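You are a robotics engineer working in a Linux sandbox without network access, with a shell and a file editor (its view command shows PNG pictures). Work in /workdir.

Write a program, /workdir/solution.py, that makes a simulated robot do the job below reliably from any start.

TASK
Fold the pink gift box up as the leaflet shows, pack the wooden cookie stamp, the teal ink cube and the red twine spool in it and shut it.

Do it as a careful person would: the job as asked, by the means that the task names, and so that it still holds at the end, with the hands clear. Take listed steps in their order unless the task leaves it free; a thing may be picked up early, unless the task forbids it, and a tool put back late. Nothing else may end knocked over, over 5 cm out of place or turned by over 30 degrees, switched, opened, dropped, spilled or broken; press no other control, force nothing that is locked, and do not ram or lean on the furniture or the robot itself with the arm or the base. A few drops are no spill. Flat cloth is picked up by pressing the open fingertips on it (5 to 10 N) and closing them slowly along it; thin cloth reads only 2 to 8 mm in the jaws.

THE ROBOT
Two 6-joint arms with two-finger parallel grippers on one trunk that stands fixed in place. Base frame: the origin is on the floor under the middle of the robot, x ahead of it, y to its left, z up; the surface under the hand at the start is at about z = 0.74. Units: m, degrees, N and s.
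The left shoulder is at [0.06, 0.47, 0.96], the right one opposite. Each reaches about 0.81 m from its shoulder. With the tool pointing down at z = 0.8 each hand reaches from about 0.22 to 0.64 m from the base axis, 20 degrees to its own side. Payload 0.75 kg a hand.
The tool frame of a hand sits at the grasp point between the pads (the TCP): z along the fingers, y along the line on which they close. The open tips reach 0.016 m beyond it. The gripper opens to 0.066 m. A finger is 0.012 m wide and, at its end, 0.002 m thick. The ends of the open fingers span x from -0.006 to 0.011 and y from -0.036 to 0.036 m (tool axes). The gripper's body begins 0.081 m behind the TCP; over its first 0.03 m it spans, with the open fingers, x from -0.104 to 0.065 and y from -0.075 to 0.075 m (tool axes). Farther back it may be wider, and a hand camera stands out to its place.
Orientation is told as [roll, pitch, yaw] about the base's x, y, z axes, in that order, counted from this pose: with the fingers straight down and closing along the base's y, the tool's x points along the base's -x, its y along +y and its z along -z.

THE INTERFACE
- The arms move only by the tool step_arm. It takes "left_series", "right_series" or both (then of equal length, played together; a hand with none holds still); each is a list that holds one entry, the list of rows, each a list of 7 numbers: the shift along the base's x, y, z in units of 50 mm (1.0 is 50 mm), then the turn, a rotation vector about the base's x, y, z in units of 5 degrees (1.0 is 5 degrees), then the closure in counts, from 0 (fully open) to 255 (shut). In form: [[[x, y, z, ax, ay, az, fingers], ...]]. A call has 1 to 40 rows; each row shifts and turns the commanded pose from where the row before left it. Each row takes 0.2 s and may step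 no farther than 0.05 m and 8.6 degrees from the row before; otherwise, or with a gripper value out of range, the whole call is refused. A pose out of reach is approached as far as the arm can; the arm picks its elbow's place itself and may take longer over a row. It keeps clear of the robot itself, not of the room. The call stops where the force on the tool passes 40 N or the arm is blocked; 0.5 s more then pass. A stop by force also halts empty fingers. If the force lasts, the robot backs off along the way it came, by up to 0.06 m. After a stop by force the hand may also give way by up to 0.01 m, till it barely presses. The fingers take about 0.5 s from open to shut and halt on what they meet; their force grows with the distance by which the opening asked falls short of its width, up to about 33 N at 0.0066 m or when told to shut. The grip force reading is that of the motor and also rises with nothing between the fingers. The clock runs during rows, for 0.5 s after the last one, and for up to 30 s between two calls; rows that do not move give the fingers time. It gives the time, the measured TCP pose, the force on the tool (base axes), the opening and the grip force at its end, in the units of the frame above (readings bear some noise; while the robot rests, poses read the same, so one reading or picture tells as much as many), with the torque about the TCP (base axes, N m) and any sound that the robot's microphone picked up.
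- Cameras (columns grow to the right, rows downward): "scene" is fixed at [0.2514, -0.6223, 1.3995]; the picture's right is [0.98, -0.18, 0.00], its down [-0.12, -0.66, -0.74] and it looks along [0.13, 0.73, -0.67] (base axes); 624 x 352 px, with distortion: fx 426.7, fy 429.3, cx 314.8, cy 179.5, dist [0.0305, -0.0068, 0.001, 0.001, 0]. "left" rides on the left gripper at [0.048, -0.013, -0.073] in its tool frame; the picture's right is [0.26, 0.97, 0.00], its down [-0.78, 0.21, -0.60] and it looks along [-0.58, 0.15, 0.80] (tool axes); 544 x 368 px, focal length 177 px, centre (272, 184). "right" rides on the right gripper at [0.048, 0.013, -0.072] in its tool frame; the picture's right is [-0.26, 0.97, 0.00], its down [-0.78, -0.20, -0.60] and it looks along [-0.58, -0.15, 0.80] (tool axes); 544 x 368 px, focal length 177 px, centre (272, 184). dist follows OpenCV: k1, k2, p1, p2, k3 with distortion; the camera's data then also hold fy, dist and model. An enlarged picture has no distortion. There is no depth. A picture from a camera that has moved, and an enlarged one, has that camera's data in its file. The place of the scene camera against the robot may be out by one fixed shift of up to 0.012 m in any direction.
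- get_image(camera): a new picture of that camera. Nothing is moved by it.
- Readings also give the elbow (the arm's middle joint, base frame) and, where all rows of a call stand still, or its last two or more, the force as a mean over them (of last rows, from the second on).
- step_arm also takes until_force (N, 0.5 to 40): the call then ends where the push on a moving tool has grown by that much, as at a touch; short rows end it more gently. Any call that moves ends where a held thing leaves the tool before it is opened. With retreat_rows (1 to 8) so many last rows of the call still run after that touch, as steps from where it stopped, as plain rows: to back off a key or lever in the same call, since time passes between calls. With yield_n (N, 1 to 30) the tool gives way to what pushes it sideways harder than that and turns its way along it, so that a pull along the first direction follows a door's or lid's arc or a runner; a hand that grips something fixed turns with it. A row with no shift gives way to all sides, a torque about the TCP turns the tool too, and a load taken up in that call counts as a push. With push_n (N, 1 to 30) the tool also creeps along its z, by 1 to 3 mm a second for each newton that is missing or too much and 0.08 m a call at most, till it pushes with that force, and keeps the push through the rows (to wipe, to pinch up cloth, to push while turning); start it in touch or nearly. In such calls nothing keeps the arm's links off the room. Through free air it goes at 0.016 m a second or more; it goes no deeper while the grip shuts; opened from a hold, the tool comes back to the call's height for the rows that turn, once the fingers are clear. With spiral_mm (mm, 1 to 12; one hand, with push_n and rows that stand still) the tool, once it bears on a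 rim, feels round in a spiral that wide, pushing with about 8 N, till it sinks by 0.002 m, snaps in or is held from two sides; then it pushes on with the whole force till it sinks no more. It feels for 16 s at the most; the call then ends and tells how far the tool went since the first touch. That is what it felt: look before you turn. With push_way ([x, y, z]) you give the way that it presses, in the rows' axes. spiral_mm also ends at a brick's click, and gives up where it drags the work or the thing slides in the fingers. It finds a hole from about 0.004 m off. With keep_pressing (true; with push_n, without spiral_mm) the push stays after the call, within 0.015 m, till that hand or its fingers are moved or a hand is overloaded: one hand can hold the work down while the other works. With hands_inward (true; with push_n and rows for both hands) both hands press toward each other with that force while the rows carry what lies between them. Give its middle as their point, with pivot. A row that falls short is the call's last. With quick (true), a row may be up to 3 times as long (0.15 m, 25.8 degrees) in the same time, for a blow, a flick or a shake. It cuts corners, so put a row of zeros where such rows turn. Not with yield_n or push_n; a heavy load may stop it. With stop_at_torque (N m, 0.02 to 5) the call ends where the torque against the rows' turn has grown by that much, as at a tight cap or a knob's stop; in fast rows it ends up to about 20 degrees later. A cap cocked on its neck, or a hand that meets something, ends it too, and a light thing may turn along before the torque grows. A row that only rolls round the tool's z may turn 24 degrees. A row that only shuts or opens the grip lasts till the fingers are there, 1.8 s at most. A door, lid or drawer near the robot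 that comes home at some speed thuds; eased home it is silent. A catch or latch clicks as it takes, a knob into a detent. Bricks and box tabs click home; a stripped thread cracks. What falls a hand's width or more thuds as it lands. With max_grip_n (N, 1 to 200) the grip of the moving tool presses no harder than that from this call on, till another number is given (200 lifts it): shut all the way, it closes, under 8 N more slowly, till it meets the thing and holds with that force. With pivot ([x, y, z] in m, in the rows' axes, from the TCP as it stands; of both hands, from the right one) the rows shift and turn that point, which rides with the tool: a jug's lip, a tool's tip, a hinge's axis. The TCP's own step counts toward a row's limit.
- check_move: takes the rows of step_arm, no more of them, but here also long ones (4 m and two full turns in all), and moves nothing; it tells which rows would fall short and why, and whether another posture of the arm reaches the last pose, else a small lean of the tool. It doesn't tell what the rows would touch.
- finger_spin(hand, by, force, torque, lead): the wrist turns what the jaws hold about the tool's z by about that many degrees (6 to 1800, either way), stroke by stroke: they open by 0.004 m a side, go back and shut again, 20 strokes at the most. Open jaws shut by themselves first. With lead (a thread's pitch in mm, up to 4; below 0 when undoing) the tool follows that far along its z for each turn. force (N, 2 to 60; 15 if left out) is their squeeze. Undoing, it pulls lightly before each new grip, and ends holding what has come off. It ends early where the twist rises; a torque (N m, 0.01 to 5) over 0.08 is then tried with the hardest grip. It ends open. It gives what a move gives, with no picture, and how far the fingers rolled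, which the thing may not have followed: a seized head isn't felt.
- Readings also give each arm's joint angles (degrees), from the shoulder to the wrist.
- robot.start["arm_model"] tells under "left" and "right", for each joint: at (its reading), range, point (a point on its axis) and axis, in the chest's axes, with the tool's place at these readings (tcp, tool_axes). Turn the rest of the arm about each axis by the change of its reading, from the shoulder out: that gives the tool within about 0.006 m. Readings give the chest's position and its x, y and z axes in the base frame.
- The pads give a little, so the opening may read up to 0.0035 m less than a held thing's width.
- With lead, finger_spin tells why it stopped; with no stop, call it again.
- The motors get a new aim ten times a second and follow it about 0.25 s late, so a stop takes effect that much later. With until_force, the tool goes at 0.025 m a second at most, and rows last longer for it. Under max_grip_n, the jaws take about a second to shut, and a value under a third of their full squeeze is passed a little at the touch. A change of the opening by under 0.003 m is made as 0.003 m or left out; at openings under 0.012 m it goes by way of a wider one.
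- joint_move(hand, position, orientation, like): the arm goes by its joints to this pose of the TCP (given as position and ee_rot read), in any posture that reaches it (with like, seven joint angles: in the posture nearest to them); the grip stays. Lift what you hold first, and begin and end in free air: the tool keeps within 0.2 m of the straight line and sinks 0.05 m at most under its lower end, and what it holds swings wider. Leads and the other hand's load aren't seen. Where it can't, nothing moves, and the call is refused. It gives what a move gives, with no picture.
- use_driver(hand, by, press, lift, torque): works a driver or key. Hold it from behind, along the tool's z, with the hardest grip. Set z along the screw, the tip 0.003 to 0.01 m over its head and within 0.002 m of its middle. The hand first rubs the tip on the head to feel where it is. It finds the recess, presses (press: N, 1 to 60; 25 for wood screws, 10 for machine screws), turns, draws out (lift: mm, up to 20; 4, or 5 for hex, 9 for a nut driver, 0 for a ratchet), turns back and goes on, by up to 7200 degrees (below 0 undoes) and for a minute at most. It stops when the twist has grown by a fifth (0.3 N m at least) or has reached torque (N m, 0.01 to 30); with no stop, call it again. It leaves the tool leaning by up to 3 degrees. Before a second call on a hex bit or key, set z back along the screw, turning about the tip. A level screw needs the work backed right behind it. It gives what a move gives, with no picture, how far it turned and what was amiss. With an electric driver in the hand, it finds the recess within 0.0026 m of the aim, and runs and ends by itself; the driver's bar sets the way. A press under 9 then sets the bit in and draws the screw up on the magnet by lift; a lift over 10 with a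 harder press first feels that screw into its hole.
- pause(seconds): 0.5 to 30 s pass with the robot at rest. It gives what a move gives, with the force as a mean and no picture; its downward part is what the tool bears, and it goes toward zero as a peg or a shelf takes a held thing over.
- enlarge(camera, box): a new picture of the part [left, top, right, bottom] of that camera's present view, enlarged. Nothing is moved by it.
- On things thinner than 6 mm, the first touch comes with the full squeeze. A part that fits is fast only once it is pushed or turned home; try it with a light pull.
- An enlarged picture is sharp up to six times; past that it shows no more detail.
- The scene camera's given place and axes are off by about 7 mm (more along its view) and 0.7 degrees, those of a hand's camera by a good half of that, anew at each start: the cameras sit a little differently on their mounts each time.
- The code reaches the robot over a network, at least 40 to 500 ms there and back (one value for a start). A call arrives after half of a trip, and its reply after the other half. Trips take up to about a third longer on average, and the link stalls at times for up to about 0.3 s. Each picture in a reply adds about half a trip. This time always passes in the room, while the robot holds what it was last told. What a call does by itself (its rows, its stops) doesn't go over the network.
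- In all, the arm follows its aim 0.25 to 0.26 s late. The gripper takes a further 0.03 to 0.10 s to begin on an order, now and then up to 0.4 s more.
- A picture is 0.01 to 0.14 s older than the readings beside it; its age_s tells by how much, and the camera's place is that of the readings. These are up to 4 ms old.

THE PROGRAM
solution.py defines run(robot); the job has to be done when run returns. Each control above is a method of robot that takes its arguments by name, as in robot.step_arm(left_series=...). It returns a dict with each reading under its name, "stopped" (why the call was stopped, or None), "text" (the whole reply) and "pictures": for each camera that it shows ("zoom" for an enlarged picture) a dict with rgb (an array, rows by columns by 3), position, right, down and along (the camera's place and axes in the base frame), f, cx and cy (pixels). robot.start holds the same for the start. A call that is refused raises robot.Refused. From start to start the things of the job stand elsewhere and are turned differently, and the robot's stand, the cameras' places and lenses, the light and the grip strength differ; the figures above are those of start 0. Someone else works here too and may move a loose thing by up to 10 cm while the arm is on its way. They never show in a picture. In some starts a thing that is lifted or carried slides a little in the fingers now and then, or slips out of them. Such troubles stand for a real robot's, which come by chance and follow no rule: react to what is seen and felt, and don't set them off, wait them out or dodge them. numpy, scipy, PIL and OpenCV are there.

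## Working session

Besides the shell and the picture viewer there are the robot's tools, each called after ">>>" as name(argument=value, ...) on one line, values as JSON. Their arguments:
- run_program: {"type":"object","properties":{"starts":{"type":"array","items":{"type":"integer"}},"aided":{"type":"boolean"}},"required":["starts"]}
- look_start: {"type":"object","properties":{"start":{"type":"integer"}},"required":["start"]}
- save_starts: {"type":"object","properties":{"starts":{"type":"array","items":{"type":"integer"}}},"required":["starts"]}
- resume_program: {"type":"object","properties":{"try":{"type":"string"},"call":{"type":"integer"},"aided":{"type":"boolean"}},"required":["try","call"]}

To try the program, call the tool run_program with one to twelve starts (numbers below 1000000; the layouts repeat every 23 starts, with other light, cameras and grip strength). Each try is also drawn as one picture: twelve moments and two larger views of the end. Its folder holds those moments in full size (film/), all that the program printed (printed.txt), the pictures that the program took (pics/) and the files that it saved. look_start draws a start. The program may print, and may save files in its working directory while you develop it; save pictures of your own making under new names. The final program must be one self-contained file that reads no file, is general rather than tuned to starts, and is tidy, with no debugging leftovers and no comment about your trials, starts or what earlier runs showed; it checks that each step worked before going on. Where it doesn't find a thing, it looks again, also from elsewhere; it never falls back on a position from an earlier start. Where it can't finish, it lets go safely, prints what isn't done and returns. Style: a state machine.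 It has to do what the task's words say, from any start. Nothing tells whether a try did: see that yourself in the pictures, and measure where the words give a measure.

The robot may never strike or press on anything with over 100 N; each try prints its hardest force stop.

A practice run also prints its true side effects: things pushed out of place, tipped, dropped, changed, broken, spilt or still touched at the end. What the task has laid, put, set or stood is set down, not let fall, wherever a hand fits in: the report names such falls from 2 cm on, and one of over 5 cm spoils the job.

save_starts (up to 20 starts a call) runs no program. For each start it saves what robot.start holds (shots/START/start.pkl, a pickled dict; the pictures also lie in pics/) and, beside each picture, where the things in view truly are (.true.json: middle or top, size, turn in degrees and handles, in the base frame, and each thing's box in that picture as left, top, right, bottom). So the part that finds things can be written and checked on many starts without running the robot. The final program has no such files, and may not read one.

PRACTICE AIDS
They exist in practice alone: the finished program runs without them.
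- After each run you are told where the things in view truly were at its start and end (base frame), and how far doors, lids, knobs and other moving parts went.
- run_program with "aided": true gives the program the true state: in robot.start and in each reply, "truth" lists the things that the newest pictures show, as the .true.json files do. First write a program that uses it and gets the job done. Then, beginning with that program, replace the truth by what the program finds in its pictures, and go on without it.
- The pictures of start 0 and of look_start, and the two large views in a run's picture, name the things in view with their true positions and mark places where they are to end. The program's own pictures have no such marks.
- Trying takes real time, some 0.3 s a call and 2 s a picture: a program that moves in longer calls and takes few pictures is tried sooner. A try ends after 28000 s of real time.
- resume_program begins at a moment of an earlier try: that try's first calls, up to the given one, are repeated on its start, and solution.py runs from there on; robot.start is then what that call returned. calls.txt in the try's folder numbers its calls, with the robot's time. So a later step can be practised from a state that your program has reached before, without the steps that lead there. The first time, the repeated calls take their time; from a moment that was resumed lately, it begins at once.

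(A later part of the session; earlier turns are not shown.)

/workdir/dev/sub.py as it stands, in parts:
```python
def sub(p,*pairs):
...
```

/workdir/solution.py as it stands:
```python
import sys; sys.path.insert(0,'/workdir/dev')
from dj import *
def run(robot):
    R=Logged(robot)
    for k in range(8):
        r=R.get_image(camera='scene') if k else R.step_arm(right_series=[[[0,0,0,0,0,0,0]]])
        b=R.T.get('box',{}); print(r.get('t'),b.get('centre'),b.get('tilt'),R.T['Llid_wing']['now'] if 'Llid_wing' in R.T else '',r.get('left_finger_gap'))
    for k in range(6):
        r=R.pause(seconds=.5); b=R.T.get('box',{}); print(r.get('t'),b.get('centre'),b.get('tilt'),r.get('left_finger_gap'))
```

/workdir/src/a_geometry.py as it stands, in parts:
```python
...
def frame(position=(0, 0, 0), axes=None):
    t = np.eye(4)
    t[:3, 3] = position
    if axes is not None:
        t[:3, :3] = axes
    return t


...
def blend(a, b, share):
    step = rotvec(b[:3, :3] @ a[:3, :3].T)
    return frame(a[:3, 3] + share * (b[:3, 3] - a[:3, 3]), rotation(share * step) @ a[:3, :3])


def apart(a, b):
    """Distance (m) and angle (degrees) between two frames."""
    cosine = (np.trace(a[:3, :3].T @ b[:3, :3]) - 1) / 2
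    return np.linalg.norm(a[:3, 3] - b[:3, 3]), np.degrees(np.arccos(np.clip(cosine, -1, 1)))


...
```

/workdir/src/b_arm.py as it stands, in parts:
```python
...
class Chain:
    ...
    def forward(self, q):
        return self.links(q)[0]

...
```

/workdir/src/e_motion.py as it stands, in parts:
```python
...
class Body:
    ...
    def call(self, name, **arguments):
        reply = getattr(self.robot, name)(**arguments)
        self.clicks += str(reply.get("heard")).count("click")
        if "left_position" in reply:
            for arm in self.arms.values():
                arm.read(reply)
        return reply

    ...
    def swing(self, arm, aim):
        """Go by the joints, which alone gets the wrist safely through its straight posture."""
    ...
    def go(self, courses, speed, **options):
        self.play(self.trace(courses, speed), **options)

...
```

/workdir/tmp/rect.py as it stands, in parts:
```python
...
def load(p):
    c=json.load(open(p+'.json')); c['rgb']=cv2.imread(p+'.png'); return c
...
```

```bash
cd /workdir; cat dev/dj.py dev/stub.py dev/dv.py dev/dry.py; ls runs | tail -20; df -h . | tail -1; du -sh runs
```

```text
"""Job with logging: compares vision with the truth (if aided), snapshots each state for resuming."""
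import sys; sys.path.insert(0,'/workdir/dev')
import dv
from dv import *
from vt import diff
def short(c,names=None): return ' '.join('%s=%.0f'%(ABBR[n],c.angles[n]) for n in (names or ABBR) if names or abs(c.angles[n])>1.5)+' |%.0f %.0f %.0f'%tuple(c.place*[1e3,1e3,57.3])
_track=dv.track; TR=[]
def track(views,carton,doubts):
    r=_track(views,carton,doubts); TR.append(r[0]); return r
dv.track=track
_agree=dv.agreement; AG=[]
def agreement(views,carton,names,reach=2):
    r=_agree(views,carton,names,reach)
    if reach==3: AG.append('%.2f/%d'%r)
    return r
dv.agreement=agreement
_cal=dv.calibrate
def calibrate(arms,found,place):
    r=_cal(arms,found,place); print('  calib',len(found),'misfit %.2f'%r[1],[np.degrees(a.offset).round(1).tolist() for a in arms]); return r
dv.calibrate=calibrate
def clock(R): return next((l[2]['t'] for l in R.log[::-1] if 't' in l[2]),0)
class DevJob(Job):
    G=None; use_truth=False; until=None
    def setup(s): s.obs=[]; s.snaps={}; s.last={}; s.t0=time.time()
    def step(s,state):
        R=s.body.robot; s.body.robot=None
        s.snaps[R.n]=pickle.dumps(({k:v for k,v in vars(s).items() if k not in('obs','snaps','use_truth','until','lenses')},state.__name__,R.T,[(a.side,i) for i,a in enumerate(s.lenses)]))
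        s.body.robot=R; s.head='[%d %ds] %s'%(R.n,clock(R),state.__name__)
        if state.__name__ in(s.until if isinstance(s.until,tuple) else (s.until,)): print(s.head,'STOP'); return None
        if state.__name__ not in('next_item',): print(s.head)
        nxt=Job.step(s,state)
        if state.__name__=='calibrate' and 'box' in R.T and nxt==s.find_items:
            s.G=gauge_of(R,s.carton.place); print('  gauge',(apply(s.G,[.35,.2,0])-[.35,.2,0])[:2]*1e3)
        if state.__name__=='calibrate': pickle.dump({a.side:{k:v for k,v in vars(l).items() if k!='arm'} for a,l in s.lenses.items()},open('lenses.pkl','wb')); s.lens_file=os.path.abspath('lenses.pkl')
        return nxt
    def recover(s,trouble):
        if not isinstance(trouble,Trouble): import traceback; print(''.join(traceback.format_exception(trouble)[-3:]))
        Job.recover(s,trouble)
    def observe(s,changes=None,place=None,arm=None):
        R=s.body.robot; before=s.carton; n0=R.n; del TR[:]
        try: Job.observe(s,changes,place,arm)
        finally:
            c=s.carton; t=None; seen={}
            for l in R.log[len(R.log)-(R.n-n0):]:
                if l[0]=='get_image': seen.update({SHORT(x['name']):x for x in l[2].get('truth',[])})
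            if s.G is not None and seen:
                R.seen=seen; t=truth(R,s.G); t=Carton(t.place+[0,0,2*np.pi*round((c.place[2]-t.place[2])/2/np.pi)],{n:t.angles[n] if tname(n) in seen else c.angles[n] for n in PANELS if n!='base'})
            ref=t or c; names=[n for n in ABBR if abs(ref.angles[n]-s.last.get(n,0))>2.5 or n in(changes or{}) and changes[n][1:]]
            s.last.update({n:ref.angles[n] for n in names})
            print('    ',short(ref,names) if names else short(ref,['back']),'tilt%d'%seen['box']['tilt'] if seen.get('box',{}).get('tilt') else '','~',' '.join('%.2f'%x for x in TR),('err '+diff(c,t,seen,3)) if t else '',*(['chk']+AG if AG else [])); del AG[:]
            s.obs.append(dict(n0=n0,n=R.n,before=(before.place,before.angles),changes=changes,place=place,truth=t and (t.place,t.angles),seen=set(seen)))
            if t and s.use_truth: s.carton=t
        return s.carton.angles
    def spot(s,view,item,centre,span):
        sc,P=spot_item(view,item,np.array([*centre[:2],TABLE+ITEM_HEIGHT+.002]),span); t=s.body.robot.seen.get(SHORT(item.name))
        e='' if not t or s.G is None else 'err %.0f %.0f yaw %.0f'%(*(P[:2,3]-apply(s.G,t['centre'])[:2])*1e3,(np.degrees(np.arctan2(P[1,0],P[0,0]))-t['yaw']+45)%90-45)+' tilt%d'%t['tilt']
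        print('    ',item.name.split()[-1],'%.2f'%sc,(P[:2,3]*1e3).round(),e)
        return Job.spot(s,view,item,centre,span)
def play(robot,resume=None,use_truth=False,until=None,state=None,prepare=None):
    R=Logged(robot)
    if resume:
        d=rundir(resume[0]); V,name,T,_=pickle.loads(pickle.load(open(d+'/snaps.pkl','rb'))[resume[1]])
        J=DevJob.__new__(DevJob); vars(J).update(V); J.body.robot=R; R.n=resume[1]; R.T={**T,**R.T}; J.lenses={}
        for side,v in pickle.load(open(J.lens_file,'rb')).items():
            l=View.__new__(View); vars(l).update(v); l.arm=J.body.arms[side]; J.lenses[l.arm]=l
        last=J.last; J.setup(); J.last=last; first=getattr(J,state or name)
    else: J=DevJob(R); J.setup(); first=None
    J.use_truth,J.until=use_truth,until
    if prepare: prepare(J)
    try: J.run(first)
    finally:
        print('[%d %ds] end, real %ds'%(R.n,clock(R),time.time()-J.t0))
        if real(robot): R.save(); pickle.dump(J.snaps,open('snaps.pkl','wb')); pickle.dump(J.obs,open('obs.pkl','wb'))
    return J
import sys; sys.path.insert(0,'/workdir/dev')
from dj import *
def run(robot): play(robot)
"""Development harness: loads the source parts, logs calls."""
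import glob, pickle, sys, os, time
for _f in sorted(glob.glob('/workdir/src/[a-x]_*.py')): exec(compile(open(_f).read(),_f,'exec'))
from lab import montage
np.set_printoptions(precision=2,suppress=True,linewidth=200)
SHORT=lambda n:n.replace('pink gift box ','').replace('pink gift box','box').replace('left ','L').replace('right ','R').replace(' wall','').replace(' ','_')
class Logged:
    def __init__(s,robot): s.r=robot; s.start=robot.start; s.Refused=robot.Refused; s.log=[('start',{},robot.start)]; s.T={}; s.n=0; s.note(robot.start)
    def note(s,r):
        s.seen={SHORT(t['name']):t for t in r.get('truth',[])}; s.T.update(s.seen)
    def __getattr__(s,name):
        def f(**kw):
            r=getattr(s.r,name)(**kw); s.log.append((name,kw,r)); s.n+=1; s.note(r)
            if r.get('stopped'): print('  [%d]'%s.n,r['stopped'].split(';')[0].replace('stopped in ','')[:90])
            if 'out of reach' in r.get('text',''): print('  [%d] REACH'%s.n,r['text'].split('out of reach')[1].split('(')[1].split('\n')[0][:80])
            for k in r:
                if k=='heard' and type(s.r).__name__!='Fake': print('  [%d] SOUND'%s.n,k,r[k])
            return r
        return f
    def angles(s): return ' '.join('%s=%.1f'%(n,t['now']) for n,t in s.seen.items() if 'now' in t and abs(t['now'])>.25)+(' | box %s yaw %.0f tilt %s'%(s.seen['box']['centre'],s.seen['box']['yaw']+90,s.seen['box']['tilt']) if 'box' in s.seen else '')
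    def save(s): pickle.dump(s.log,open('log.pkl','wb'))
def zoom_at(B,sc,P,size):
    v=View(sc); (u,w_),d=v.project(np.array(P,float)); w=size*v.focal[0]/d/2; h=w*352/624
    u=np.clip(u,w,624-w); w_=np.clip(w_,h,352-h)
    return B.call('enlarge',camera='scene',box=[float(x) for x in(u-w,w_-h,u+w,w_+h)])['pictures']['zoom']
def pics(run,sel=None):
    log=pickle.load(open(run+'/log.pkl','rb'))
    return [p['rgb'] for l in log[1:] for k,p in l[2].get('pictures',{}).items() if sel is None or k in sel]
def lastrun(): return sorted(glob.glob('/workdir/runs/*'))[-1]
os.makedirs('/workdir/ckpt',exist_ok=True)
def checkpoint(name,R,B,**extra):
    pickle.dump((B.arms,extra,R.n,R.T),open('/workdir/ckpt/%s.pkl'%name,'wb')); print('CKPT',name,os.path.basename(os.getcwd()),R.n)
def tray_block(t): return (lying(*t['centre'][:2],np.radians(t['yaw'])),np.array([.05,.125,.024]))
def restore(name,robot):
    R=Logged(robot); arms,extra,R.n,T=pickle.load(open('/workdir/ckpt/%s.pkl'%name,'rb')); R.T={**T,**R.T}
    B=Body.__new__(Body); B.clicks=0; B.robot=R; B.arms=arms; B.left,B.right=arms['left'],arms['right']
    for a in arms.values():
        a.chain.upright=a.chain.links(np.zeros(6))
        if not hasattr(a,'astray'): a.astray=True
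        if not hasattr(a,'strain'): a.strain=np.zeros(6); a.push=np.zeros(3)
    B.blocks=[tray_block(R.T['narrow_kit_tray'])] if 'narrow_kit_tray' in R.T else []
    return R,B,extra
def hand(box,p,az,tilt,roll=0):
    """tip at p (mm, box frame, z from table); body leans toward azimuth az by tilt; roll 0: closing line in the lean plane."""
    return box@frame(np.array(p,float)*MM,turn(Z,az)@turn(Y,tilt)@turn(Z,roll-90)@DOWN)
def finger(T,gap,which=1):
    """pose such that the finger at tool y=which*gap/2 has its inner tip edge at T."""
    return T@frame([0,-which*gap/2,0])
def rel(box,arm): return apply(inverse(box),arm.pose[:3,3])*1e3
def cal_quick(R,B):
    b=R.T['box']; place=np.array([*b['centre'][:2],np.radians(b['yaw']+90)]); box=lying(*place); views=[]
    B.move(B.left,[frame([.33,.35,.95],DOWN)],.2)
    for arm,sg in((B.right,-1),(B.left,1)):
        E=[]
        for (x,y,z,yaw,tx,ty) in [(0,60,180,-45,0,0),(0,90,130,-90,10,0),(30,100,110,-20,-30,0),(60,120,150,-120,-20,10),(-10,60,100,30,-20,0),(50,150,90,-70,-45,0),(0,80,120,10,0,-25),(80,60,140,-60,-15,25)]:
            if sg<0: y+=20; tx-=12
            T=box@frame(np.array([x,sg*y,z])*MM,turn(X,sg*tx)@turn(Y,ty)@turn(Z,sg*yaw)@DOWN)
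            try: B.move(arm,[T],.15)
            except Trouble as e: continue
            B.call('pause',seconds=.5); views.append(B.look(arm.side)); E.append((arm.pose-arm.target)[:3,3])
        arm.command[:3,3]+=np.mean(E,0); print('err',np.mean(E,0)*1e3,np.std(E,0)*1e3)
        B.move(arm,[frame([.35,sg*.3,.95],DOWN)],.2)
    place,med,used=calibrate([B.left,B.right],views,place); print(place*[1e3,1e3,57.3],med,len(used))
    return place
def true_box(R,place0,b0):
    b=R.T['box']; 
    if 'Lfront_ear' in R.seen and 0: pass
    return lying(place0[0]+b['centre'][0]-b0['centre'][0],place0[1]+b['centre'][1]-b0['centre'][1],place0[2]+np.radians(b['yaw']-b0['yaw']))
CENTRES={'front':(-90.3,0),'back':(90.6,0),'lid':(179.3,0),'tuck':(265.5,0),'base':(0,0)}
for _s,_k in(('left',1),('right',-1)):
    for _n,_c in {'front ear':(-89.1,116.2),'back ear':(89.1,116.2),'outer':(0,124.9),'top':(0,159.8),'inner':(0,194.1),'wing':(180,106)}.items(): CENTRES[_s+' '+_n]=(_c[0],_k*_c[1])
def tname(n): return {'tuck':'tuck_flap','base':'box'}.get(n) or n.replace('left ','L').replace('right ','R').replace('wing','lid_wing').replace('top','wall_top').replace(' ','_')
def truth(R,gauge=None):
    ang={n:R.T[tname(n)]['now'] for n in PANELS if n!='base' and tname(n) in R.T}
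    b=R.seen.get('box',R.T['box']); c=Carton([0,0,0],ang); names=[n for n in PANELS if tname(n) in R.seen and all(p is None or tname(p) in R.seen for p in chain_of(n))]
    if len(names)<3: x=np.r_[b['centre'][:2],np.radians(b['yaw']+90)]
    else:
        A=np.array([apply(c.panel(n),np.r_[CENTRES[n],0]*MM)[:2] for n in names]); W=np.array([R.seen[tname(n)]['centre'][:2] for n in names])
        a,w=A-A.mean(0),W-W.mean(0); yaw=np.arctan2((a[:,0]*w[:,1]-a[:,1]*w[:,0]).sum(),(a*w).sum())
        x=np.r_[W.mean(0)-rotation([0,0,yaw])[:2,:2]@A.mean(0),yaw]
    if gauge is not None:
        x=np.r_[apply(gauge,[x[0],x[1],0])[:2],x[2]+np.arctan2(gauge[1,0],gauge[0,0])]
    return Carton(x,ang)
def chain_of(n):
    p=PANELS[n][0]
    return [] if p in(None,'base') else [p]+chain_of(p)
def gauge_of(R,place): return lying(*place)@inverse(truth(R).base)
def brief(R):
    c=truth(R); b=R.seen.get('box',{})
    return ' '.join('%s=%.0f'%(n,t['now']) for n,t in R.seen.items() if 'now' in t and abs(t['now'])>1.5)+' |%.0f %.0f %.1f'%tuple(c.place*[1e3,1e3,57.3])+(' tilt%d'%b['tilt'] if b.get('tilt') else '')
ABBR={'front':'F','back':'B','lid':'lid','tuck':'tuck'}
for _s in('left','right'):
    for _n,_a in{'front ear':'fe','back ear':'be','outer':'o','top':'t','inner':'i','wing':'w'}.items(): ABBR[_s+' '+_n]=_s[0].upper()+_a
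class Eye:
    """see(tag): pictures from some cameras, prints the merged truth, gives the true carton"""
    def __init__(s,R,B,G): s.R,s.B,s.G=R,B,G; s.last={}
    def __call__(s,tag='',cams=('scene',),full=False):
        seen={}
        for c in cams: s.B.look(c); seen.update(s.R.seen)
        ex=getattr(s,'expect',None)
        if ex:
            for n,a in ex.angles.items():
                if n!='base' and tname(n) not in seen and tname(n) in s.R.T: s.R.T[tname(n)]=dict(s.R.T[tname(n)],now=a)
        s.expect=None; s.R.seen=seen; c=truth(s.R,s.G); b=seen.get('box',{}); out=[]
        for n,a in c.angles.items():
            if n in ABBR and tname(n) in seen and (full and abs(a)>1.5 or abs(a-s.last.get(n,0))>1.5): out.append('%s=%.0f'%(ABBR[n],a)); s.last[n]=a
        print('[%d]'%s.R.n,tag,' '.join(out),'|%.0f %.0f %.1f'%tuple(c.place*[1e3,1e3,57.3]),'tilt%d'%b['tilt'] if b.get('tilt') else '')
        return c
ALL=('scene','left','right')
import copy
_body_call=Body.call
def _snap_call(self,name,**kw):
    r=_body_call(self,name,**kw); R=self.robot
    if isinstance(R,Logged): R.__dict__.setdefault('states',{})[R.n]=pickle.dumps((self.arms,R.T))
    return r
Body.call=_snap_call
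def _save(s):
    pickle.dump(s.log,open('log.pkl','wb')); pickle.dump((s.__dict__.get('states',{}),s.__dict__.get('E',{})),open('states.pkl','wb'))
Logged.save=_save
def resume(run,n,robot):
    """state after call n of a run; R.E = extras dict that is saved with every run"""
    states,E=pickle.load(open(glob.glob('/workdir/runs/%03d_*'%run)[0]+'/states.pkl','rb')); arms,T=pickle.loads(states[n])
    pickle.dump((arms,E,n,T),open('/workdir/ckpt/_tmp.pkl','wb')); R,B,E=restore('_tmp',robot); R.E=E
    return R,B,E

_choose=Body.choose
def why(B,arm,course,carton,touched=()):
    """posture cost and the tightest places of a course"""
    cost,P=arm.chain.postures([s.pose for s in course]); o=B.other(arm)
    C=np.array([arm_balls(arm,q,s.gap) for q,s in zip(P,course)]); rooms={}
    for n in PANELS if carton else ():
        if n not in touched:
            b,h=carton.beside(n,C); rooms[n]=np.hypot(np.maximum(b,0),h)-CARD/2
    rooms['other']=(cdist(C.reshape(-1,3),arm_balls(o,o.aim,o.gap))-ARM_RADII).min(1).reshape(len(P),-1)-.012
    rooms['table']=np.where(ARM_RADII>.01,C[...,2]-TABLE,1)
    A=np.array([arm_balls(arm,q-arm.offset,OPEN_GAP) for q in P]); rooms['stand']=np.maximum(A[...,0]-STAND[0],A[...,2]-STAND[1])-GUARD
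    for k,(p,h) in enumerate(B.blocks): rooms['block%d'%k]=(np.abs(apply(inverse(p),C))-h).max(-1)
    def part(j): return 'fing%d'%-(HAND_BALLS[j,2]*1e3) if j<36 else 'rail' if j<46 else 'd405' if j<54 else 'cam' if j<56 else 'body' if j<59 else 'arm'
    out=[]
    for n,r in rooms.items():
        r=r-ARM_RADII; i,j=np.unravel_index(r.argmin(),r.shape); out.append((r.min(),'%s/%s@%d:%.0f'%(n,part(j),i,r.min()*1e3)))
    d=[np.linalg.norm(np.subtract(*arm.chain.links(x)[1][[4,1]])) for x in P]
    slack=np.degrees(np.minimum(P-arm.chain.limits[:,0],arm.chain.limits[:,1]-P)).min()
    return 'post %.2f (d%.2f pitch%.0f slack%.0f) '%(cost,max(d),np.degrees(np.abs(P[:,4])).min(),slack)+' '.join(t for r,t in sorted(out)[:3] if r<.012)
def _loud_choose(self,arm,courses,carton,touched=(),still=None):
    r=_choose(self,arm,courses,carton,touched,still)
    if self.cost>.9 and isinstance(self.robot,Logged) and sys._getframe(1).f_code.co_name=='travel': print('  cost %.1f'%self.cost,arm.side,list(touched)[:1],why(self,arm,r[0],carton,touched))
    return r
Body.choose=_loud_choose
def trace_steps(R,B,G,arm,stances,names,ref,speed=.04):
    """one call per stance; prints angles, box place, tip in the ref frame (mm), lag and force"""
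    for k,st in enumerate(stances):
        B.go({arm:[st]},speed); c=truth(R,G); I=inverse(ref)
        print(k,' '.join('%s=%.0f'%(ABBR[n],R.seen[tname(n)]['now']) for n in names if tname(n) in R.seen),'|%.0f %.0f %.0f'%tuple(c.place*[1e3,1e3,57.3]),
              'tip',np.round(apply(I,arm.pose[:3,3])*1e3).astype(int),'lag',np.round(I[:3,:3]@(arm.pose-arm.target)[:3,3]*1e3).astype(int),'F',np.round(I[:3,:3]@arm.force).astype(int),'g%.0f'%(arm.gap*1e3))

def real(robot): return type(robot).__name__!='Fake'
def rundir(r):
    "'67.3' = run 67 start 3"
    a,*b=str(r).split('.'); return glob.glob('/workdir/runs/%03d_start%s'%(int(a),b[0] if b else '*'))[0]
_route=Body.route
def _loud_route(self,arm,goal,gap,carton):
    path=_route(self,arm,goal,gap,carton); room=self.clearances(arm,[arm.aim]+path,[gap]*(len(path)+1),carton); k=room.argmin()
    if room[k]<min(.006,room[0]-.003,room[-1]-.003): print('  route',arm.side,'%d/%d'%(k,len(path)),why(self,arm,[Stance(arm.chain.forward(path[k-1]),gap)],carton).split(') ')[1])
    return path
Body.route=_loud_route
_transfer=transfer
def transfer(body,arm,item,course):
    J=sys._getframe(1).f_locals['self']; print('    ',arm.side,(course.place[0].pose[:2,3]*1e3).round(),why(body,arm,course,J.carton)); return _transfer(body,arm,item,course)
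"""Dry run of the Job against a kinematic stand-in: dry.py <layouts...>; with no layout, runs solution.py."""
import sys,inspect; sys.path.insert(0,'/workdir/dev')
import dv,dj
from dj import *
os.chdir('/workdir/tmp'); LAY=pickle.load(open('/workdir/dev/layouts.pkl','rb'))
class Fake:
    class Refused(Exception): pass
    rows=0
    def __init__(s,k): s.start=pickle.load(open('/workdir/shots/%d/start.pkl'%k,'rb')); s.T=LAY[k]
    def __getattr__(s,name):
        def f(**kw):
            for k in('left_series','right_series'):
                if k in kw:
                    r=np.array(kw[k][0]); assert len(r)<=40
                    a,b=np.linalg.norm(r[:,:3],axis=1).max(),np.linalg.norm(r[:,3:6],axis=1).max()*5
                    if a>1 or b>8.6: print('!! ROW TOO LONG',a,b)
                    s.rows+=len(r)
            s.rows+=3+5*kw.get('seconds',0); c=kw.get('camera','scene')
            return {'t':s.rows/5,'text':'','stopped':None,'pictures':{c:s.start['pictures'][c]},**({'heard':'click click'} if 'roll_side' in [f.function for f in inspect.stack(0)[:12]] else {})}
        return f
_call=Body.call
def call(self,name,**kw):
    r=_call(self,name,**kw); st={f.function:f.frame for f in inspect.stack(0)[:7]}
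    for a in self.arms.values():
        a.q=a.aim-a.offset
        if a.grip<255: a.gap=.066*(1-a.grip/255)
        elif a.side+'_series' in kw and 'squeeze' in st:
            a.gap=st['transfer'].f_locals['item'].width*MM if 'transfer' in st else next((g for n,g in dict(pinch_up=.062,flatten_wing=.0065,grip_corner=.045).items() if n in st),.002)
    return r
Body.call=call
def stub(F):
    b=F.T['pink gift box']; P=np.array([*b['centre'][:2],np.radians(b['yaw']+90)])
    dv.track=lambda v,c,d:(1,c); dv.sweep=lambda v,c,*a:Carton(P); dv.agreement=lambda *a:(1,99); dv.refine=lambda v,c,*a:c
    dv.lock_on=lambda v,c:type('R',(),dict(view=v))(); dv.calibrate=lambda a,f,p:(P,.1)
    t=F.T['teal ink cube']; tray=inverse(lying(*t['centre'][:2],np.radians(t['yaw'])))
    dv.bare_table=lambda v,s:(np.abs(apply(tray,[*s,0])[:2])-[.05,.125]).max()>.045
    def spot(s,view,item,centre,span):
        fn=[f.function for f in inspect.stack(0)[:4]]; t=F.T.get(item.name) or F.T['teal ink cube']
        if 'seek' in fn: s.places[item]=frame([*t['centre'][:2],.763],turn(Z,t['yaw']))
        elif 'reach_item' in fn: s.places[item]=inspect.stack(0)[1].frame.f_locals['before']
        else: s.places[item]=s.carton.base
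        return True
    DevJob.spot=spot
if len(sys.argv)>1:
    for k in map(int,sys.argv[1:]):
        F=Fake(k); stub(F); print('== layout',k); play(F)
else:
    import runpy; F=Fake(16); stub(F); runpy.run_path('/workdir/solution.py')['run'](F)
078_start5
079_start5
080_start5
081_start5
082_start5
083_start10
083_start2
083_start4
083_start6
083_start7
083_start9
084_start11
084_start13
084_start14
084_start15
084_start16
084_start19
084_start32
084_start33
085_start32
/dev/vda        252G  3.2G   78G   4% /
1.8G	runs
```

```bash
cd /workdir; tail -qn1 runs/084_*/printed.txt; ls -la --time-style=full-iso runs/084_*/printed.txt | awk '{print $7,$9}'; sed -n 105,120p runs/084_start32/calls.txt | cut -c1-200; python3 - <<'E'
import pickle
log=pickle.load(open('runs/084_start32/log.pkl','rb'))
for n in range(110,117):
    name,kw,r=log[n]
    b=[t for t in r.get('truth',[]) if t['name']=='pink gift box']
    print(n,name,r.get('t'),r.get('left_position'),r.get('left_ft_force'),r.get('left_wrist_torque'),r.get('left_finger_gap'),r.get('left_gripper_force'),[(t['centre'],t['yaw'],t['tilt']) for t in b], r.get('stopped'))
E
```

```text
[170 360s] end, real 466s
[629 1399s] end, real 2419s
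[541 1220s] end, real 1958s
[704 1483s] end, real 2437s
[660 1289s] end, real 2228s
[662 1293s] end, real 2316s
[183 436s] end, real 592s
[632 1201s] end, real 2166s
15:31:32.943670871 runs/084_start11/printed.txt
16:03:42.068064569 runs/084_start13/printed.txt
15:56:01.815732826 runs/084_start14/printed.txt
16:04:19.344892201 runs/084_start15/printed.txt
16:00:55.233699679 runs/084_start16/printed.txt
16:01:59.135747897 runs/084_start19/printed.txt
15:33:39.041147054 runs/084_start32/printed.txt
15:59:29.099741569 runs/084_start33/printed.txt
105 232.9 s pause
106 233.2 s get_image
107 235.0 s step_arm
108 236.2 s step_arm
109 237.3 s step_arm
110 238.5 s step_arm
111 240.5 s step_arm
112 242.3 s step_arm
113 243.8 s step_arm
114 247.5 s step_arm
115 248.3 s joint_move
116 249.3 s step_arm
117 250.4 s step_arm
118 251.6 s step_arm
119 253.1 s step_arm
120 259.8 s step_arm
110 step_arm 238.5 [0.4684, 0.3903, 0.7781] [-1.9, -0.6, -4.3] [0.07, -0.06, 0.05] 0.0511 0.1 [([0.335, 0.188, 0.742], -69.0, 0)] None
111 step_arm 240.5 [0.4762, 0.368, 0.7836] [1.2, 1.0, -4.1] [-0.12, -0.16, 0.02] 0.0021 30.3 [([0.336, 0.184, 0.742], -69.0, 0)] None
112 step_arm 242.3 [0.4763, 0.368, 0.7838] [0.9, -0.2, -4.6] [-0.1, -0.08, 0.02] 0.0018 30.8 [([0.336, 0.184, 0.742], -69.0, 0)] None
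113 step_arm 243.8 [0.4954, 0.3511, 0.7855] [-6.4, 0.0, 3.3] [-0.09, -0.16, 0.08] 0.0018 31.4 [([0.295, 0.237, 0.742], -93.0, 0)] None
114 step_arm 247.5 [0.4954, 0.3507, 0.7855] [-6.9, -1.3, 3.8] [-0.07, -0.08, 0.09] 0.0018 30.9 [([0.293, 0.239, 0.741], -93.0, 0)] None
115 joint_move 248.3 [0.4926, 0.3493, 0.7835] [-0.1, -0.3, 0.6] [-0.07, -0.03, 0.0] 0.0 21.4 [([0.138, 0.388, 0.021], -63.0, 172)] stopped (left hand): the held thing left the tool; the commanded pose is now the measured one
116 step_arm 249.3 [0.4924, 0.3494, 0.7834] [-0.7, -0.5, -0.8] [-0.01, -0.08, 0.06] 0.0 21.8 [([0.119, 0.402, 0.019], -66.0, 173)] None
```

```bash
cd /workdir; for d in runs/084_start1[34569] runs/084_start33 runs/083_start*; do echo $d $(grep -E '^ +(cube|spool|stamp) ' $d/printed.txt | awk '{print substr($1,1,2),$2,$3,$4,$5}' | sed 's/err.*//; s/\.\]/]/; s/\. / /g; s/\[ /[/' | tr '\n' ';' | cut -c1-520); done; cat runs/084_start15/printed.txt | cut -c1-150
```

```text
runs/084_start13 cu 1.16 [469 -146];sp 0.98 [543 -114];st 0.98 [405 -180];cu 0.93 [470 -146];cu 1.07 [300 -39] ;cu 1.18 [321 198] ;sp 1.07 [541 -110];sp 1.07 [296 -6] ;sp 1.02 [332 251] ;st 1.08 [404 -178];st 1.10 [268 33] ;st 1.38 [374 218] ;
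runs/084_start14 cu 1.13 [472 -180];sp 0.98 [470 -107];st 1.10 [482 -256];cu 0.87 [477 -182];cu 1.06 [263 -41] ;cu 1.15 [332 198] ;sp 1.02 [472 -107];sp 1.06 [312 36] ;sp 1.00 [342 252] ;st 0.42 [483 -258];st 0.99 [482 -255];st 0.46 [483 -258];st 1.00 [481 -256];st 0.47 [482 -258];st 1.03 [482 -255];st 0.49 [483 -258];st 1.06 [482 -256];st 0.45 [483 -258];st 1.09 [482 -256];
runs/084_start15 cu 1.07 [473 -121];sp 1.06 [400 -125];st 1.25 [551 -118];cu 0.85 [473 -123];cu 1.06 [302 -6] ;cu 1.20 [332 198] ;sp 1.08 [399 -126];sp 1.07 [259 -42] ;sp 1.00 [348 253] ;st 1.34 [546 -120];st 1.07 [269 33] ;st 1.32 [380 220] ;
runs/084_start16 cu 1.17 [385 -198];sp 1.03 [314 -220];st 1.07 [460 -182];cu 0.95 [386 -200];cu 1.05 [302 -44] ;cu 1.18 [328 199] ;sp 1.08 [315 -218];sp 1.07 [260 -43] ;sp 1.03 [336 257] ;st 1.26 [459 -179];st 1.04 [270 35] ;st 1.42 [380 221] ;
runs/084_start19 cu 1.00 [418 -168];sp 0.99 [343 -161];st 1.17 [493 -165];cu 1.03 [419 -163];cu 1.09 [261 -7] ;cu 1.17 [330 206] ;sp 1.09 [346 -161];sp 1.09 [262 -43] ;sp 1.03 [340 265] ;st 1.33 [494 -165];st 1.15 [271 37] ;st 1.38 [384 228] ;
runs/084_start33 cu 1.09 [397 -236];sp 1.02 [321 -242];st 1.26 [471 -225];cu 1.06 [397 -235];cu 1.16 [261 -40] ;cu 1.20 [326 203] ;sp 1.08 [323 -243];sp 1.09 [301 -44] ;sp 1.01 [342 257] ;st 1.34 [472 -227];st 0.98 [310 36] ;st 1.44 [382 223] ;
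runs/083_start10 cu 1.19 [395 -235];sp 1.04 [322 -245];st 1.23 [473 -228];cu 0.83 [397 -235];cu 1.07 [260 -40] ;cu 1.16 [344 199] ;sp 1.08 [324 -244];sp 1.08 [301 -5] ;sp 1.06 [482 273] ;st 1.40 [472 -226];st 1.02 [262 -42] ;st 1.06 [310 36] ;st 1.12 [260 -40] ;
runs/083_start2 cu 1.20 [295 -148];sp 1.03 [298 -225];st 1.15 [294 -74] ;cu 1.09 [296 -147];cu 1.10 [401 32] ;cu 0.72 [337 196] ;sp 1.08 [297 -220];sp 1.09 [399 31] ;sp 1.08 [337 253] ;st 1.32 [295 -72] ;st 0.97 [311 33] ;st 1.40 [382 218] ;
runs/083_start4 cu 1.19 [419 -300];sp 1.05 [407 -374];st 1.25 [430 -224];cu 1.05 [419 -300];cu 1.10 [304 -38] ;cu 0.54 [347 193] ;cu 0.00 [154 -446];cu 0.00 [274 -386];cu 0.00 [114 -216];cu 0.41 [345 194] ;cu 0.00 [104 -606];cu 0.00 [154 134] ;cu 0.00 [304 -546];cu 0.53 [347 197] ;cu 0.00 [154 -446];cu 0.00 [274 -386];cu 0.00 [114 -216];cu 0.41 [353 194] ;cu 0.00 [104 -606];cu 0.00 [154 134] ;cu 0.00 [304 -546];cu 0.54 [344 193] ;cu 0.00 [154 -446];cu 0.00 [274 -386];cu 0.00 [114 -216];cu 0.42 [346 195] ;cu 0.00 [104 -606];cu 0.00
runs/083_start6 cu 0.98 [554 -148];sp 1.02 [482 -160];st 1.21 [630 -139];
runs/083_start7 cu 1.08 [474 -134];sp 1.01 [456 -208];st 1.15 [498 -62] ;cu 1.08 [476 -132];cu 1.12 [262 -9] ;cu 0.75 [345 193] ;sp 1.08 [456 -205];sp 1.09 [301 -41] ;sp 1.07 [345 252] ;st 1.17 [495 -57] ;st 1.11 [351 26] ;st 1.41 [391 217] ;
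runs/083_start9 cu 1.15 [555 -255];sp 0.99 [540 -178];st 0.90 [576 -325];
[0 0s] find_box
[6 4s] calibrate
  calib 11 misfit 0.21 [[-1.0, -0.3, 0.2, 0.6, 0.3, -1.1], [-1.2, -0.7, 0.3, 5.1, -2.1, 0.3]]
[60 118s] find_box
[66 124s] calibrate
  calib 14 misfit 0.22 [[-1.0, -0.2, 0.1, 0.7, 0.4, -1.1], [-1.2, -0.3, 0.1, 5.0, -2.1, 0.4]]
  gauge [2.16 4.37]
[118 236s] find_items
     cube 1.07 [ 473. -121.] err -1 2 yaw 1 tilt0
     spool 1.06 [ 400. -125.] err 1 1 yaw -26 tilt0
     stamp 1.25 [ 551. -118.] err 2 1 yaw 1 tilt0
[122 254s] lay_out
     B=-0 |288 272 -3  ~ 1.00 err -0.2 -1.2 0.1  chk 0.97/268
[137 280s] lay_out
[137 280s] crease_wing
  [151] row 5 (left hand): the held thing left the tool
     Lw=18 |290 269 -4  ~ 1.00 err 0.5 -0.9 0.1  chk 1.00/66
[160 324s] raise_back
     B=75 Lw=-3 |294 242 -2  ~ 0.97 err 0.0 -0.5 -0.0  chk 0.90/260
[188 387s] crease_front
     B=75 |353 239 -62  ~ 0.99 err -1.5 -0.9 -0.2  chk 0.91/117
     F=0 B=73 |351 240 -62  ~ 0.96 err -1.5 0.8 -0.1 F0:+6 B73:-4 lid1:+3 chk 1.00/76
[223 458s] crease_front
     F=15 B=72 |352 239 -62  ~ 0.95 err -1.5 0.5 -0.1 B72:-5 lid1:+5 chk 1.00/75
[242 497s] erect_front
     B=68 lid=4 |349 241 -61  ~ 0.99 err -1.0 -0.1 -0.2 B68:-3 chk 0.98/220
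     F=63 |348 242 -62  ~ 0.98 err -0.4 -0.0 0.1 
[268 551s] set_front
     F=92 Lfe=-27 Rfe=-28 |346 243 -61  ~ 0.93 err 0.3 -0.3 0.0 lid5:+5
[281 587s] fold_back_ear
     B=62 lid=12 |380 241 -34 tilt3 ~ 0.99 err -2.5 0.4 0.7 F92:+4 B62:-6
     B=87 lid=3 |375 242 -33  ~ 0.98 err 0.0 -1.0 0.1 
  cost 1.1 left ['left back ear'] post 1.04 (d0.58 pitch28 slack6) left front ear/d405@7:8 front/d405@8:8 left wing/cam@4:10
     Lbe=95 |372 242 -32  ~ 0.96 err 1.5 0.3 -0.0 
[302 639s] fold_front_ear
     F=88 Lfe=78 |373 243 -33  ~ 0.94 err -0.3 -0.8 0.0 
[313 668s] curl_side
     F=84 Lo=50 Lt=26 Li=1 |373 243 -32  ~ 0.99 err -0.2 -0.9 -0.0 Li1:-5
[328 701s] square_walls
     B=87 |355 245 -63  ~ 0.97 err -1.3 -0.8 0.0 Li1:-5
     F=92 Li=-4 |356 244 -64  ~ 0.97 err -1.9 -1.1 -0.1 
[345 743s] square_walls
[345 743s] roll_side
  [356] SOUND heard click, click
     Lfe=90 Lbe=90 Lo=89 Lt=85 Li=95 |355 244 -64  ~ 0.96 err -1.1 -1.4 -0.2 
     Lt=81 Li=98 |356 244 -63  ~ 0.97 err -0.7 -1.5 -0.2 Lt81:+4 Li98:-3
[372 805s] fold_back_ear
     B=89 Li=95 |364 224 -188  ~ 0.98 err -1.1 -1.1 -0.3 Lt81:+4 chk 0.96/169
     Li=98 Rbe=88 |363 222 -189  ~ 0.91 err -1.5 -1.7 -0.5 Lt81:+4 Li98:-3 chk 0.99/243
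[409 887s] fold_front_ear
     lid=0 Rfe=87 |363 221 -190  ~ 0.97 err 0.1 -1.0 0.2 Lt81:+4 Li98:-3
[420 914s] curl_side
     Ro=49 Rt=30 Ri=2 |365 223 -189  ~ 0.97 err -1.1 -0.6 -0.4 Lt81:+4 Li98:-3
[433 947s] square_walls
[433 947s] roll_side
  [448] row 10 (left hand): the held thing left the tool
  [453] SOUND heard click, click
     Rfe=90 Ro=90 Rt=85 Ri=95 |364 222 -189  ~ 0.99 err -0.3 -1.2 0.1 Lt81:+4 Li98:-3
[468 1019s] fetch_item
     cube 0.85 [ 473. -123.] err -1 0 yaw 1 tilt0
     right [300.  -5.] post 0.00 (d0.50 pitch39 slack25) 
[491 1063s] stow_item
     B=90 |363 225 -189  ~ 1.00 err 0.1 -0.8 0.0 Lt81:+4 Li98:-3
     cube 1.06 [302.  -6.] err 1 -1 yaw -1 tilt0
     left [332. 199.] post 0.10 (d0.54 pitch63 slack18) left inner/fing64@17:9 left top/fing64@17:9 base/fing10@16:10
     cube 1.20 [332. 198.] err -1 -0 yaw 3 tilt0
[514 1103s] fetch_item
     spool 1.08 [ 399. -126.] err -0 0 yaw -32 tilt0
     right [260. -40.] post 0.00 (d0.49 pitch52 slack28) 
[537 1150s] stow_item
     B=90 |363 225 -189  ~ 0.99 err -0.0 -1.3 0.0 Lt81:+4 Li98:-3
     spool 1.07 [259. -42.] err -0 -1 yaw -11 tilt0
     left [341. 255.] post 0.10 (d0.54 pitch51 slack22) right inner/fing64@21:7 right top/fing64@21:7 base/fing10@20:10
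     spool 1.00 [348. 253.] err -1 -0 yaw 24 tilt0
[560 1192s] fetch_item
     stamp 1.34 [ 546. -120.] err -2 0 yaw -2 tilt0
     right [270.  35.] post 0.07 (d0.53 pitch50 slack15) 
[583 1244s] stow_item
     Rt=80 |363 225 -188  ~ 1.00 err 0.3 -1.2 -0.2 Lt81:+4 Li98:-3 Rt80:+5
     stamp 1.07 [269.  33.] err -1 -0 yaw -1 tilt0
     left [383. 221.] post 0.03 (d0.52 pitch48 slack26) front/fing64@18:4
     stamp 1.32 [380. 220.] err -0 -2 yaw -2 tilt0
[605 1284s] crease_tuck
     Rt=85 |365 225 -188  ~ 0.99 err 0.2 -1.1 -0.1 Lt81:+4 Li98:-3
     B=90 |365 225 -189  ~ 1.00 err -2.4 -2.2 0.4 Lt81:+4 Li98:-3 chk 0.99/203
     tuck=62 |371 220 -191  ~ 0.96 err 1.0 -2.4 0.4 lid-0:+3 Lt81:+4 Li98:-3
[641 1346s] fold_right_wing
     Lt=85 Li=95 Lw=-2 Rt=80 Ri=99 Rw=172 |369 218 -191 tilt3 ~ 0.97 err 2.5 0.7 0.8 Rt80:+5 Ri99:-4
[658 1382s] fold_left_wing
     tuck=62 Lt=81 Li=98 Lw=172 Rt=85 Ri=95 Rw=104 |372 225 -186 tilt1 ~ 0.98 err 1.7 -2.9 0.0 F90:-6 B90:-4 lid-1:+3 Lt81:+4 Li98:-3
[674 1416s] shut_lid
  cost 1.0 left ['lid'] post 0.06 (d0.53 pitch37 slack25) other/d405@8:-15 left wing/fing32@8:11
[700 1474s] check_lid
     F=89 lid=91 tuck=88 Li=95 Lw=104 Rt=80 Ri=99 |373 224 -186  ~ 1.00 err 0.3 -1.2 -0.1 lid91:+4 Lt81:+4 Rt80:+5 Ri99:-4
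The box is packed and shut.
[704 1483s] end, real 2437s
```

```bash
cd /workdir; grep -l "not where it was" runs/*/printed.txt; grep -h -B3 -A3 "not where it was" runs/08*/printed.txt | cut -c1-150 | head -30; cat runs/084_start11/printed.txt | cut -c1-160 | head -40; ls runs/084_start14 runs/084_start14/pics | head -20; ls runs/084_start14/pics | wc -l
```

```text
runs/084_start11/printed.txt
runs/084_start32/printed.txt
     B=73 Lw=-0 |289 218 -8  ~ -0.10 0.18 0.32 err -17.1 -32.9 37.1 B73:-74 Lw-0:+20 chk 0.94/219
recovering: the box is not to be seen
[118 229s] raise_back
raise_back: the box is not where it was
     B=-1 Lw=20 |272 186 29  ~   chk 0.24/256
recovering: row 1 steps farther than a row can; nothing moved
[121 241s] raise_back
--
     B=67 Lw=-0 |289 219 -8  ~ -0.29 0.05 0.06 err -17.0 -33.0 37.2 B67:-67 Lw-0:+20
recovering: the box is not to be seen
[139 281s] raise_back
raise_back: the box is not where it was
     B=-1 Lw=20 |272 186 29  ~   chk 0.25/259
recovering: row 1 steps farther than a row can; nothing moved
[142 297s] raise_back
--
recovering: the box is not to be seen
[152 350s] raise_back
  cost 2.4 left ['left wing'] post 2.35 (d0.44 pitch58 slack16) left inner/d405@22:-0 table/d405@22:2
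raise_back: the box is not where it was
     B=76 |295 240 -3  ~   chk 0.12/173
recovering: row 1 steps farther than a row can; nothing moved
[155 367s] raise_back
--
recovering: a hand fell short of its way
[158 373s] raise_back
  cost 2.4 left ['left wing'] post 2.35 (d0.44 pitch58 slack16) left inner/d405@22:-0 table/d405@22:2
raise_back: the box is not where it was
     B=76 |83 435 25 tilt174 ~ 0.26 0.44 0.09 err 212.0 -194.7 -27.9  chk 0.11/180
recovering: the box is not to be seen
[0 0s] find_box
[6 3s] calibrate
  calib 14 misfit 0.26 [[-0.3, -0.2, 0.3, 1.2, -0.7, -1.4], [-2.0, -0.2, -0.3, 4.4, 2.8, 2.3]]
  gauge [ 0.78 -0.42]
[54 89s] find_items
     cube 1.07 [ 470. -203.] err -3 2 yaw 0 tilt0
     spool 0.96 [ 542. -172.] err 2 -1 yaw -45 tilt0
     stamp 1.10 [ 406. -238.] err 0 -0 yaw -3 tilt0
[58 106s] lay_out
[58 106s] crease_wing
  [70] row 4 (left hand): the held thing left the tool
     Lw=21 |272 187 29  ~ 0.99 err -0.1 -1.2 0.1  chk 0.92/206
[79 144s] raise_back
raise_back: row 1 steps farther than a row can; nothing moved
           ~~~~~~~~~~~~^^
Refused: row 1 steps farther than a row can; nothing moved

     B=73 Lw=-0 |289 218 -8  ~ -0.10 0.18 0.32 err -17.1 -32.9 37.1 B73:-74 Lw-0:+20 chk 0.94/219
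recovering: the box is not to be seen
[118 229s] raise_back
raise_back: the box is not where it was
     B=-1 Lw=20 |272 186 29  ~   chk 0.24/256
recovering: row 1 steps farther than a row can; nothing moved
[121 241s] raise_back
  [122] row 10 (left hand): the force on the tool passed its limit at 48 N (the readings are from 
raise_back: row 1 steps farther than a row can; nothing moved
           ~~~~~~~~~~~~^^
Refused: row 1 steps farther than a row can; nothing moved

     B=67 Lw=-0 |289 219 -8  ~ -0.29 0.05 0.06 err -17.0 -33.0 37.2 B67:-67 Lw-0:+20
recovering: the box is not to be seen
[139 281s] raise_back
runs/084_start14:
calls.txt
film.png
lenses.pkl
obs.pkl
printed.txt
snaps.pkl
solution.py
states.pkl
0ls: cannot access 'runs/084_start14/pics': No such file or directory
ls: cannot access 'runs/084_start14/pics': No such file or directory
```

```bash
cd /workdir; cat dev/sub.py; cat > tmp/e1.py <<'E'
import sys; sys.path.insert(0,'/workdir/dev')
from sub import sub
sub('b_arm',
('''    def row(self, aim, grip, push):
        """The step_arm row for these true joint angles, this closure and this force on the work."""
''','''    def lead(self, aim, grip, push):
        """Aim at these true joint angles, this closure and this force on the work; gives the TCP pose to command."""
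'''),
('''        goal = self.chain.forward(aim - self.offset + lead)
        old, new = self.command @ frame(-TIP), goal @ frame(-TIP)
        self.command = goal
''','''        return self.chain.forward(aim - self.offset + lead) @ frame(-TIP)

    def row(self, aim, grip, push):
        """The step_arm row toward such an aim; what one row cannot hold is left for the next."""
        old, new = self.command @ frame(-TIP), self.lead(aim, grip, push)
        distance, angle = apart(old, new)
        new = blend(old, new, 1 / max(1, distance / 0.049, angle / 8.4))
        self.command = new @ frame(TIP)
'''))
sub('e_motion',
(('    def swing(self, arm, aim):','    def go(self'),'''    def swing(self, arm, aim):
        """Go by the joints, which alone gets the wrist safely through its straight posture; tells whether it went."""
        state, goal = dict(vars(arm)), arm.lead(aim, arm.grip, np.zeros(3))
        angles = Rotation.from_matrix(goal[:3, :3] @ DOWN).as_euler("xyz", degrees=True)
        try:
            self.call("joint_move", hand=arm.side, position=goal[:3, 3].tolist(), orientation=angles.tolist(),
                      like=np.insert(np.degrees(aim - arm.offset), 2, 0).tolist())
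        except self.robot.Refused:
            vars(arm).update(state)
            return False
        arm.command, arm.astray = goal @ frame(TIP), False
        return True

'''),
('''            self.swing(arm, path[beyond])
            rows = rows[beyond:]
''','''            rows = rows[beyond if self.swing(arm, path[beyond]) else straight[0]:]
'''))
E
python3 tmp/e1.py; sed -n '/def swing/,/def go/p' src/e_motion.py; grep -h "joint_move" -c runs/084_*/calls.txt; grep -n "Refused\|refused" runs/0[6-8]*/printed.txt | grep -v "row 1 steps" | head
```

```text
def sub(p,*pairs):
    p='/workdir/src/'+p if '/' not in p else p; s=open(p).read()
    for a,b in pairs:
        if isinstance(a,tuple):
            i=s.index(a[0]); j=s.index(a[1],i) if a[1] else len(s); s=s[:i]+b+s[j:]
        else:
            assert s.count(a)==1,(p,a,s.count(a)); s=s.replace(a,b)
    open(p,'w').write(s)
    def swing(self, arm, aim):
        """Go by the joints, which alone gets the wrist safely through its straight posture."""
        arm.row(aim, arm.grip, np.zeros(3))
        arm.astray = False
        goal = arm.command @ frame(-TIP)
        angles = Rotation.from_matrix(goal[:3, :3] @ DOWN).as_euler("xyz", degrees=True)
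        self.call("joint_move", hand=arm.side, position=goal[:3, 3].tolist(), orientation=angles.tolist(),
                  like=np.insert(np.degrees(aim - arm.offset), 2, 0).tolist())

    def go(self, courses, speed, **options):
7
14
11
18
16
12
6
15
runs/084_start11/printed.txt:19:    raise Refused(got["refused"])
runs/084_start11/printed.txt:35:    raise Refused(got["refused"])
runs/084_start11/printed.txt:51:    raise Refused(got["refused"])
runs/084_start32/printed.txt:35:    raise Refused(got["refused"])
runs/084_start32/printed.txt:36:Refused: row 2 steps farther than a row can; nothing movedTraceback (most recent call last):
  File "/workdir/tmp/e1.py", line 3, in <module>
    sub('b_arm',
    ~~~^^^^^^^^^
    ('''    def row(self, aim, grip, push):
    ^^^^^^^^^^^^^^^^^^^^^^^^^^^^^^^^^^^^^^^
    ...<14 lines>...
            self.command = new @ frame(TIP)
            ^^^^^^^^^^^^^^^^^^^^^^^^^^^^^^^
    '''))
    ^^^^^
  File "/workdir/dev/sub.py", line 2, in sub
    p='/workdir/src/'+p if '/' not in p else p; s=open(p).read()
                                                  ~~~~^^^
FileNotFoundError: [Errno 2] No such file or directory: '/workdir/src/b_arm'
```

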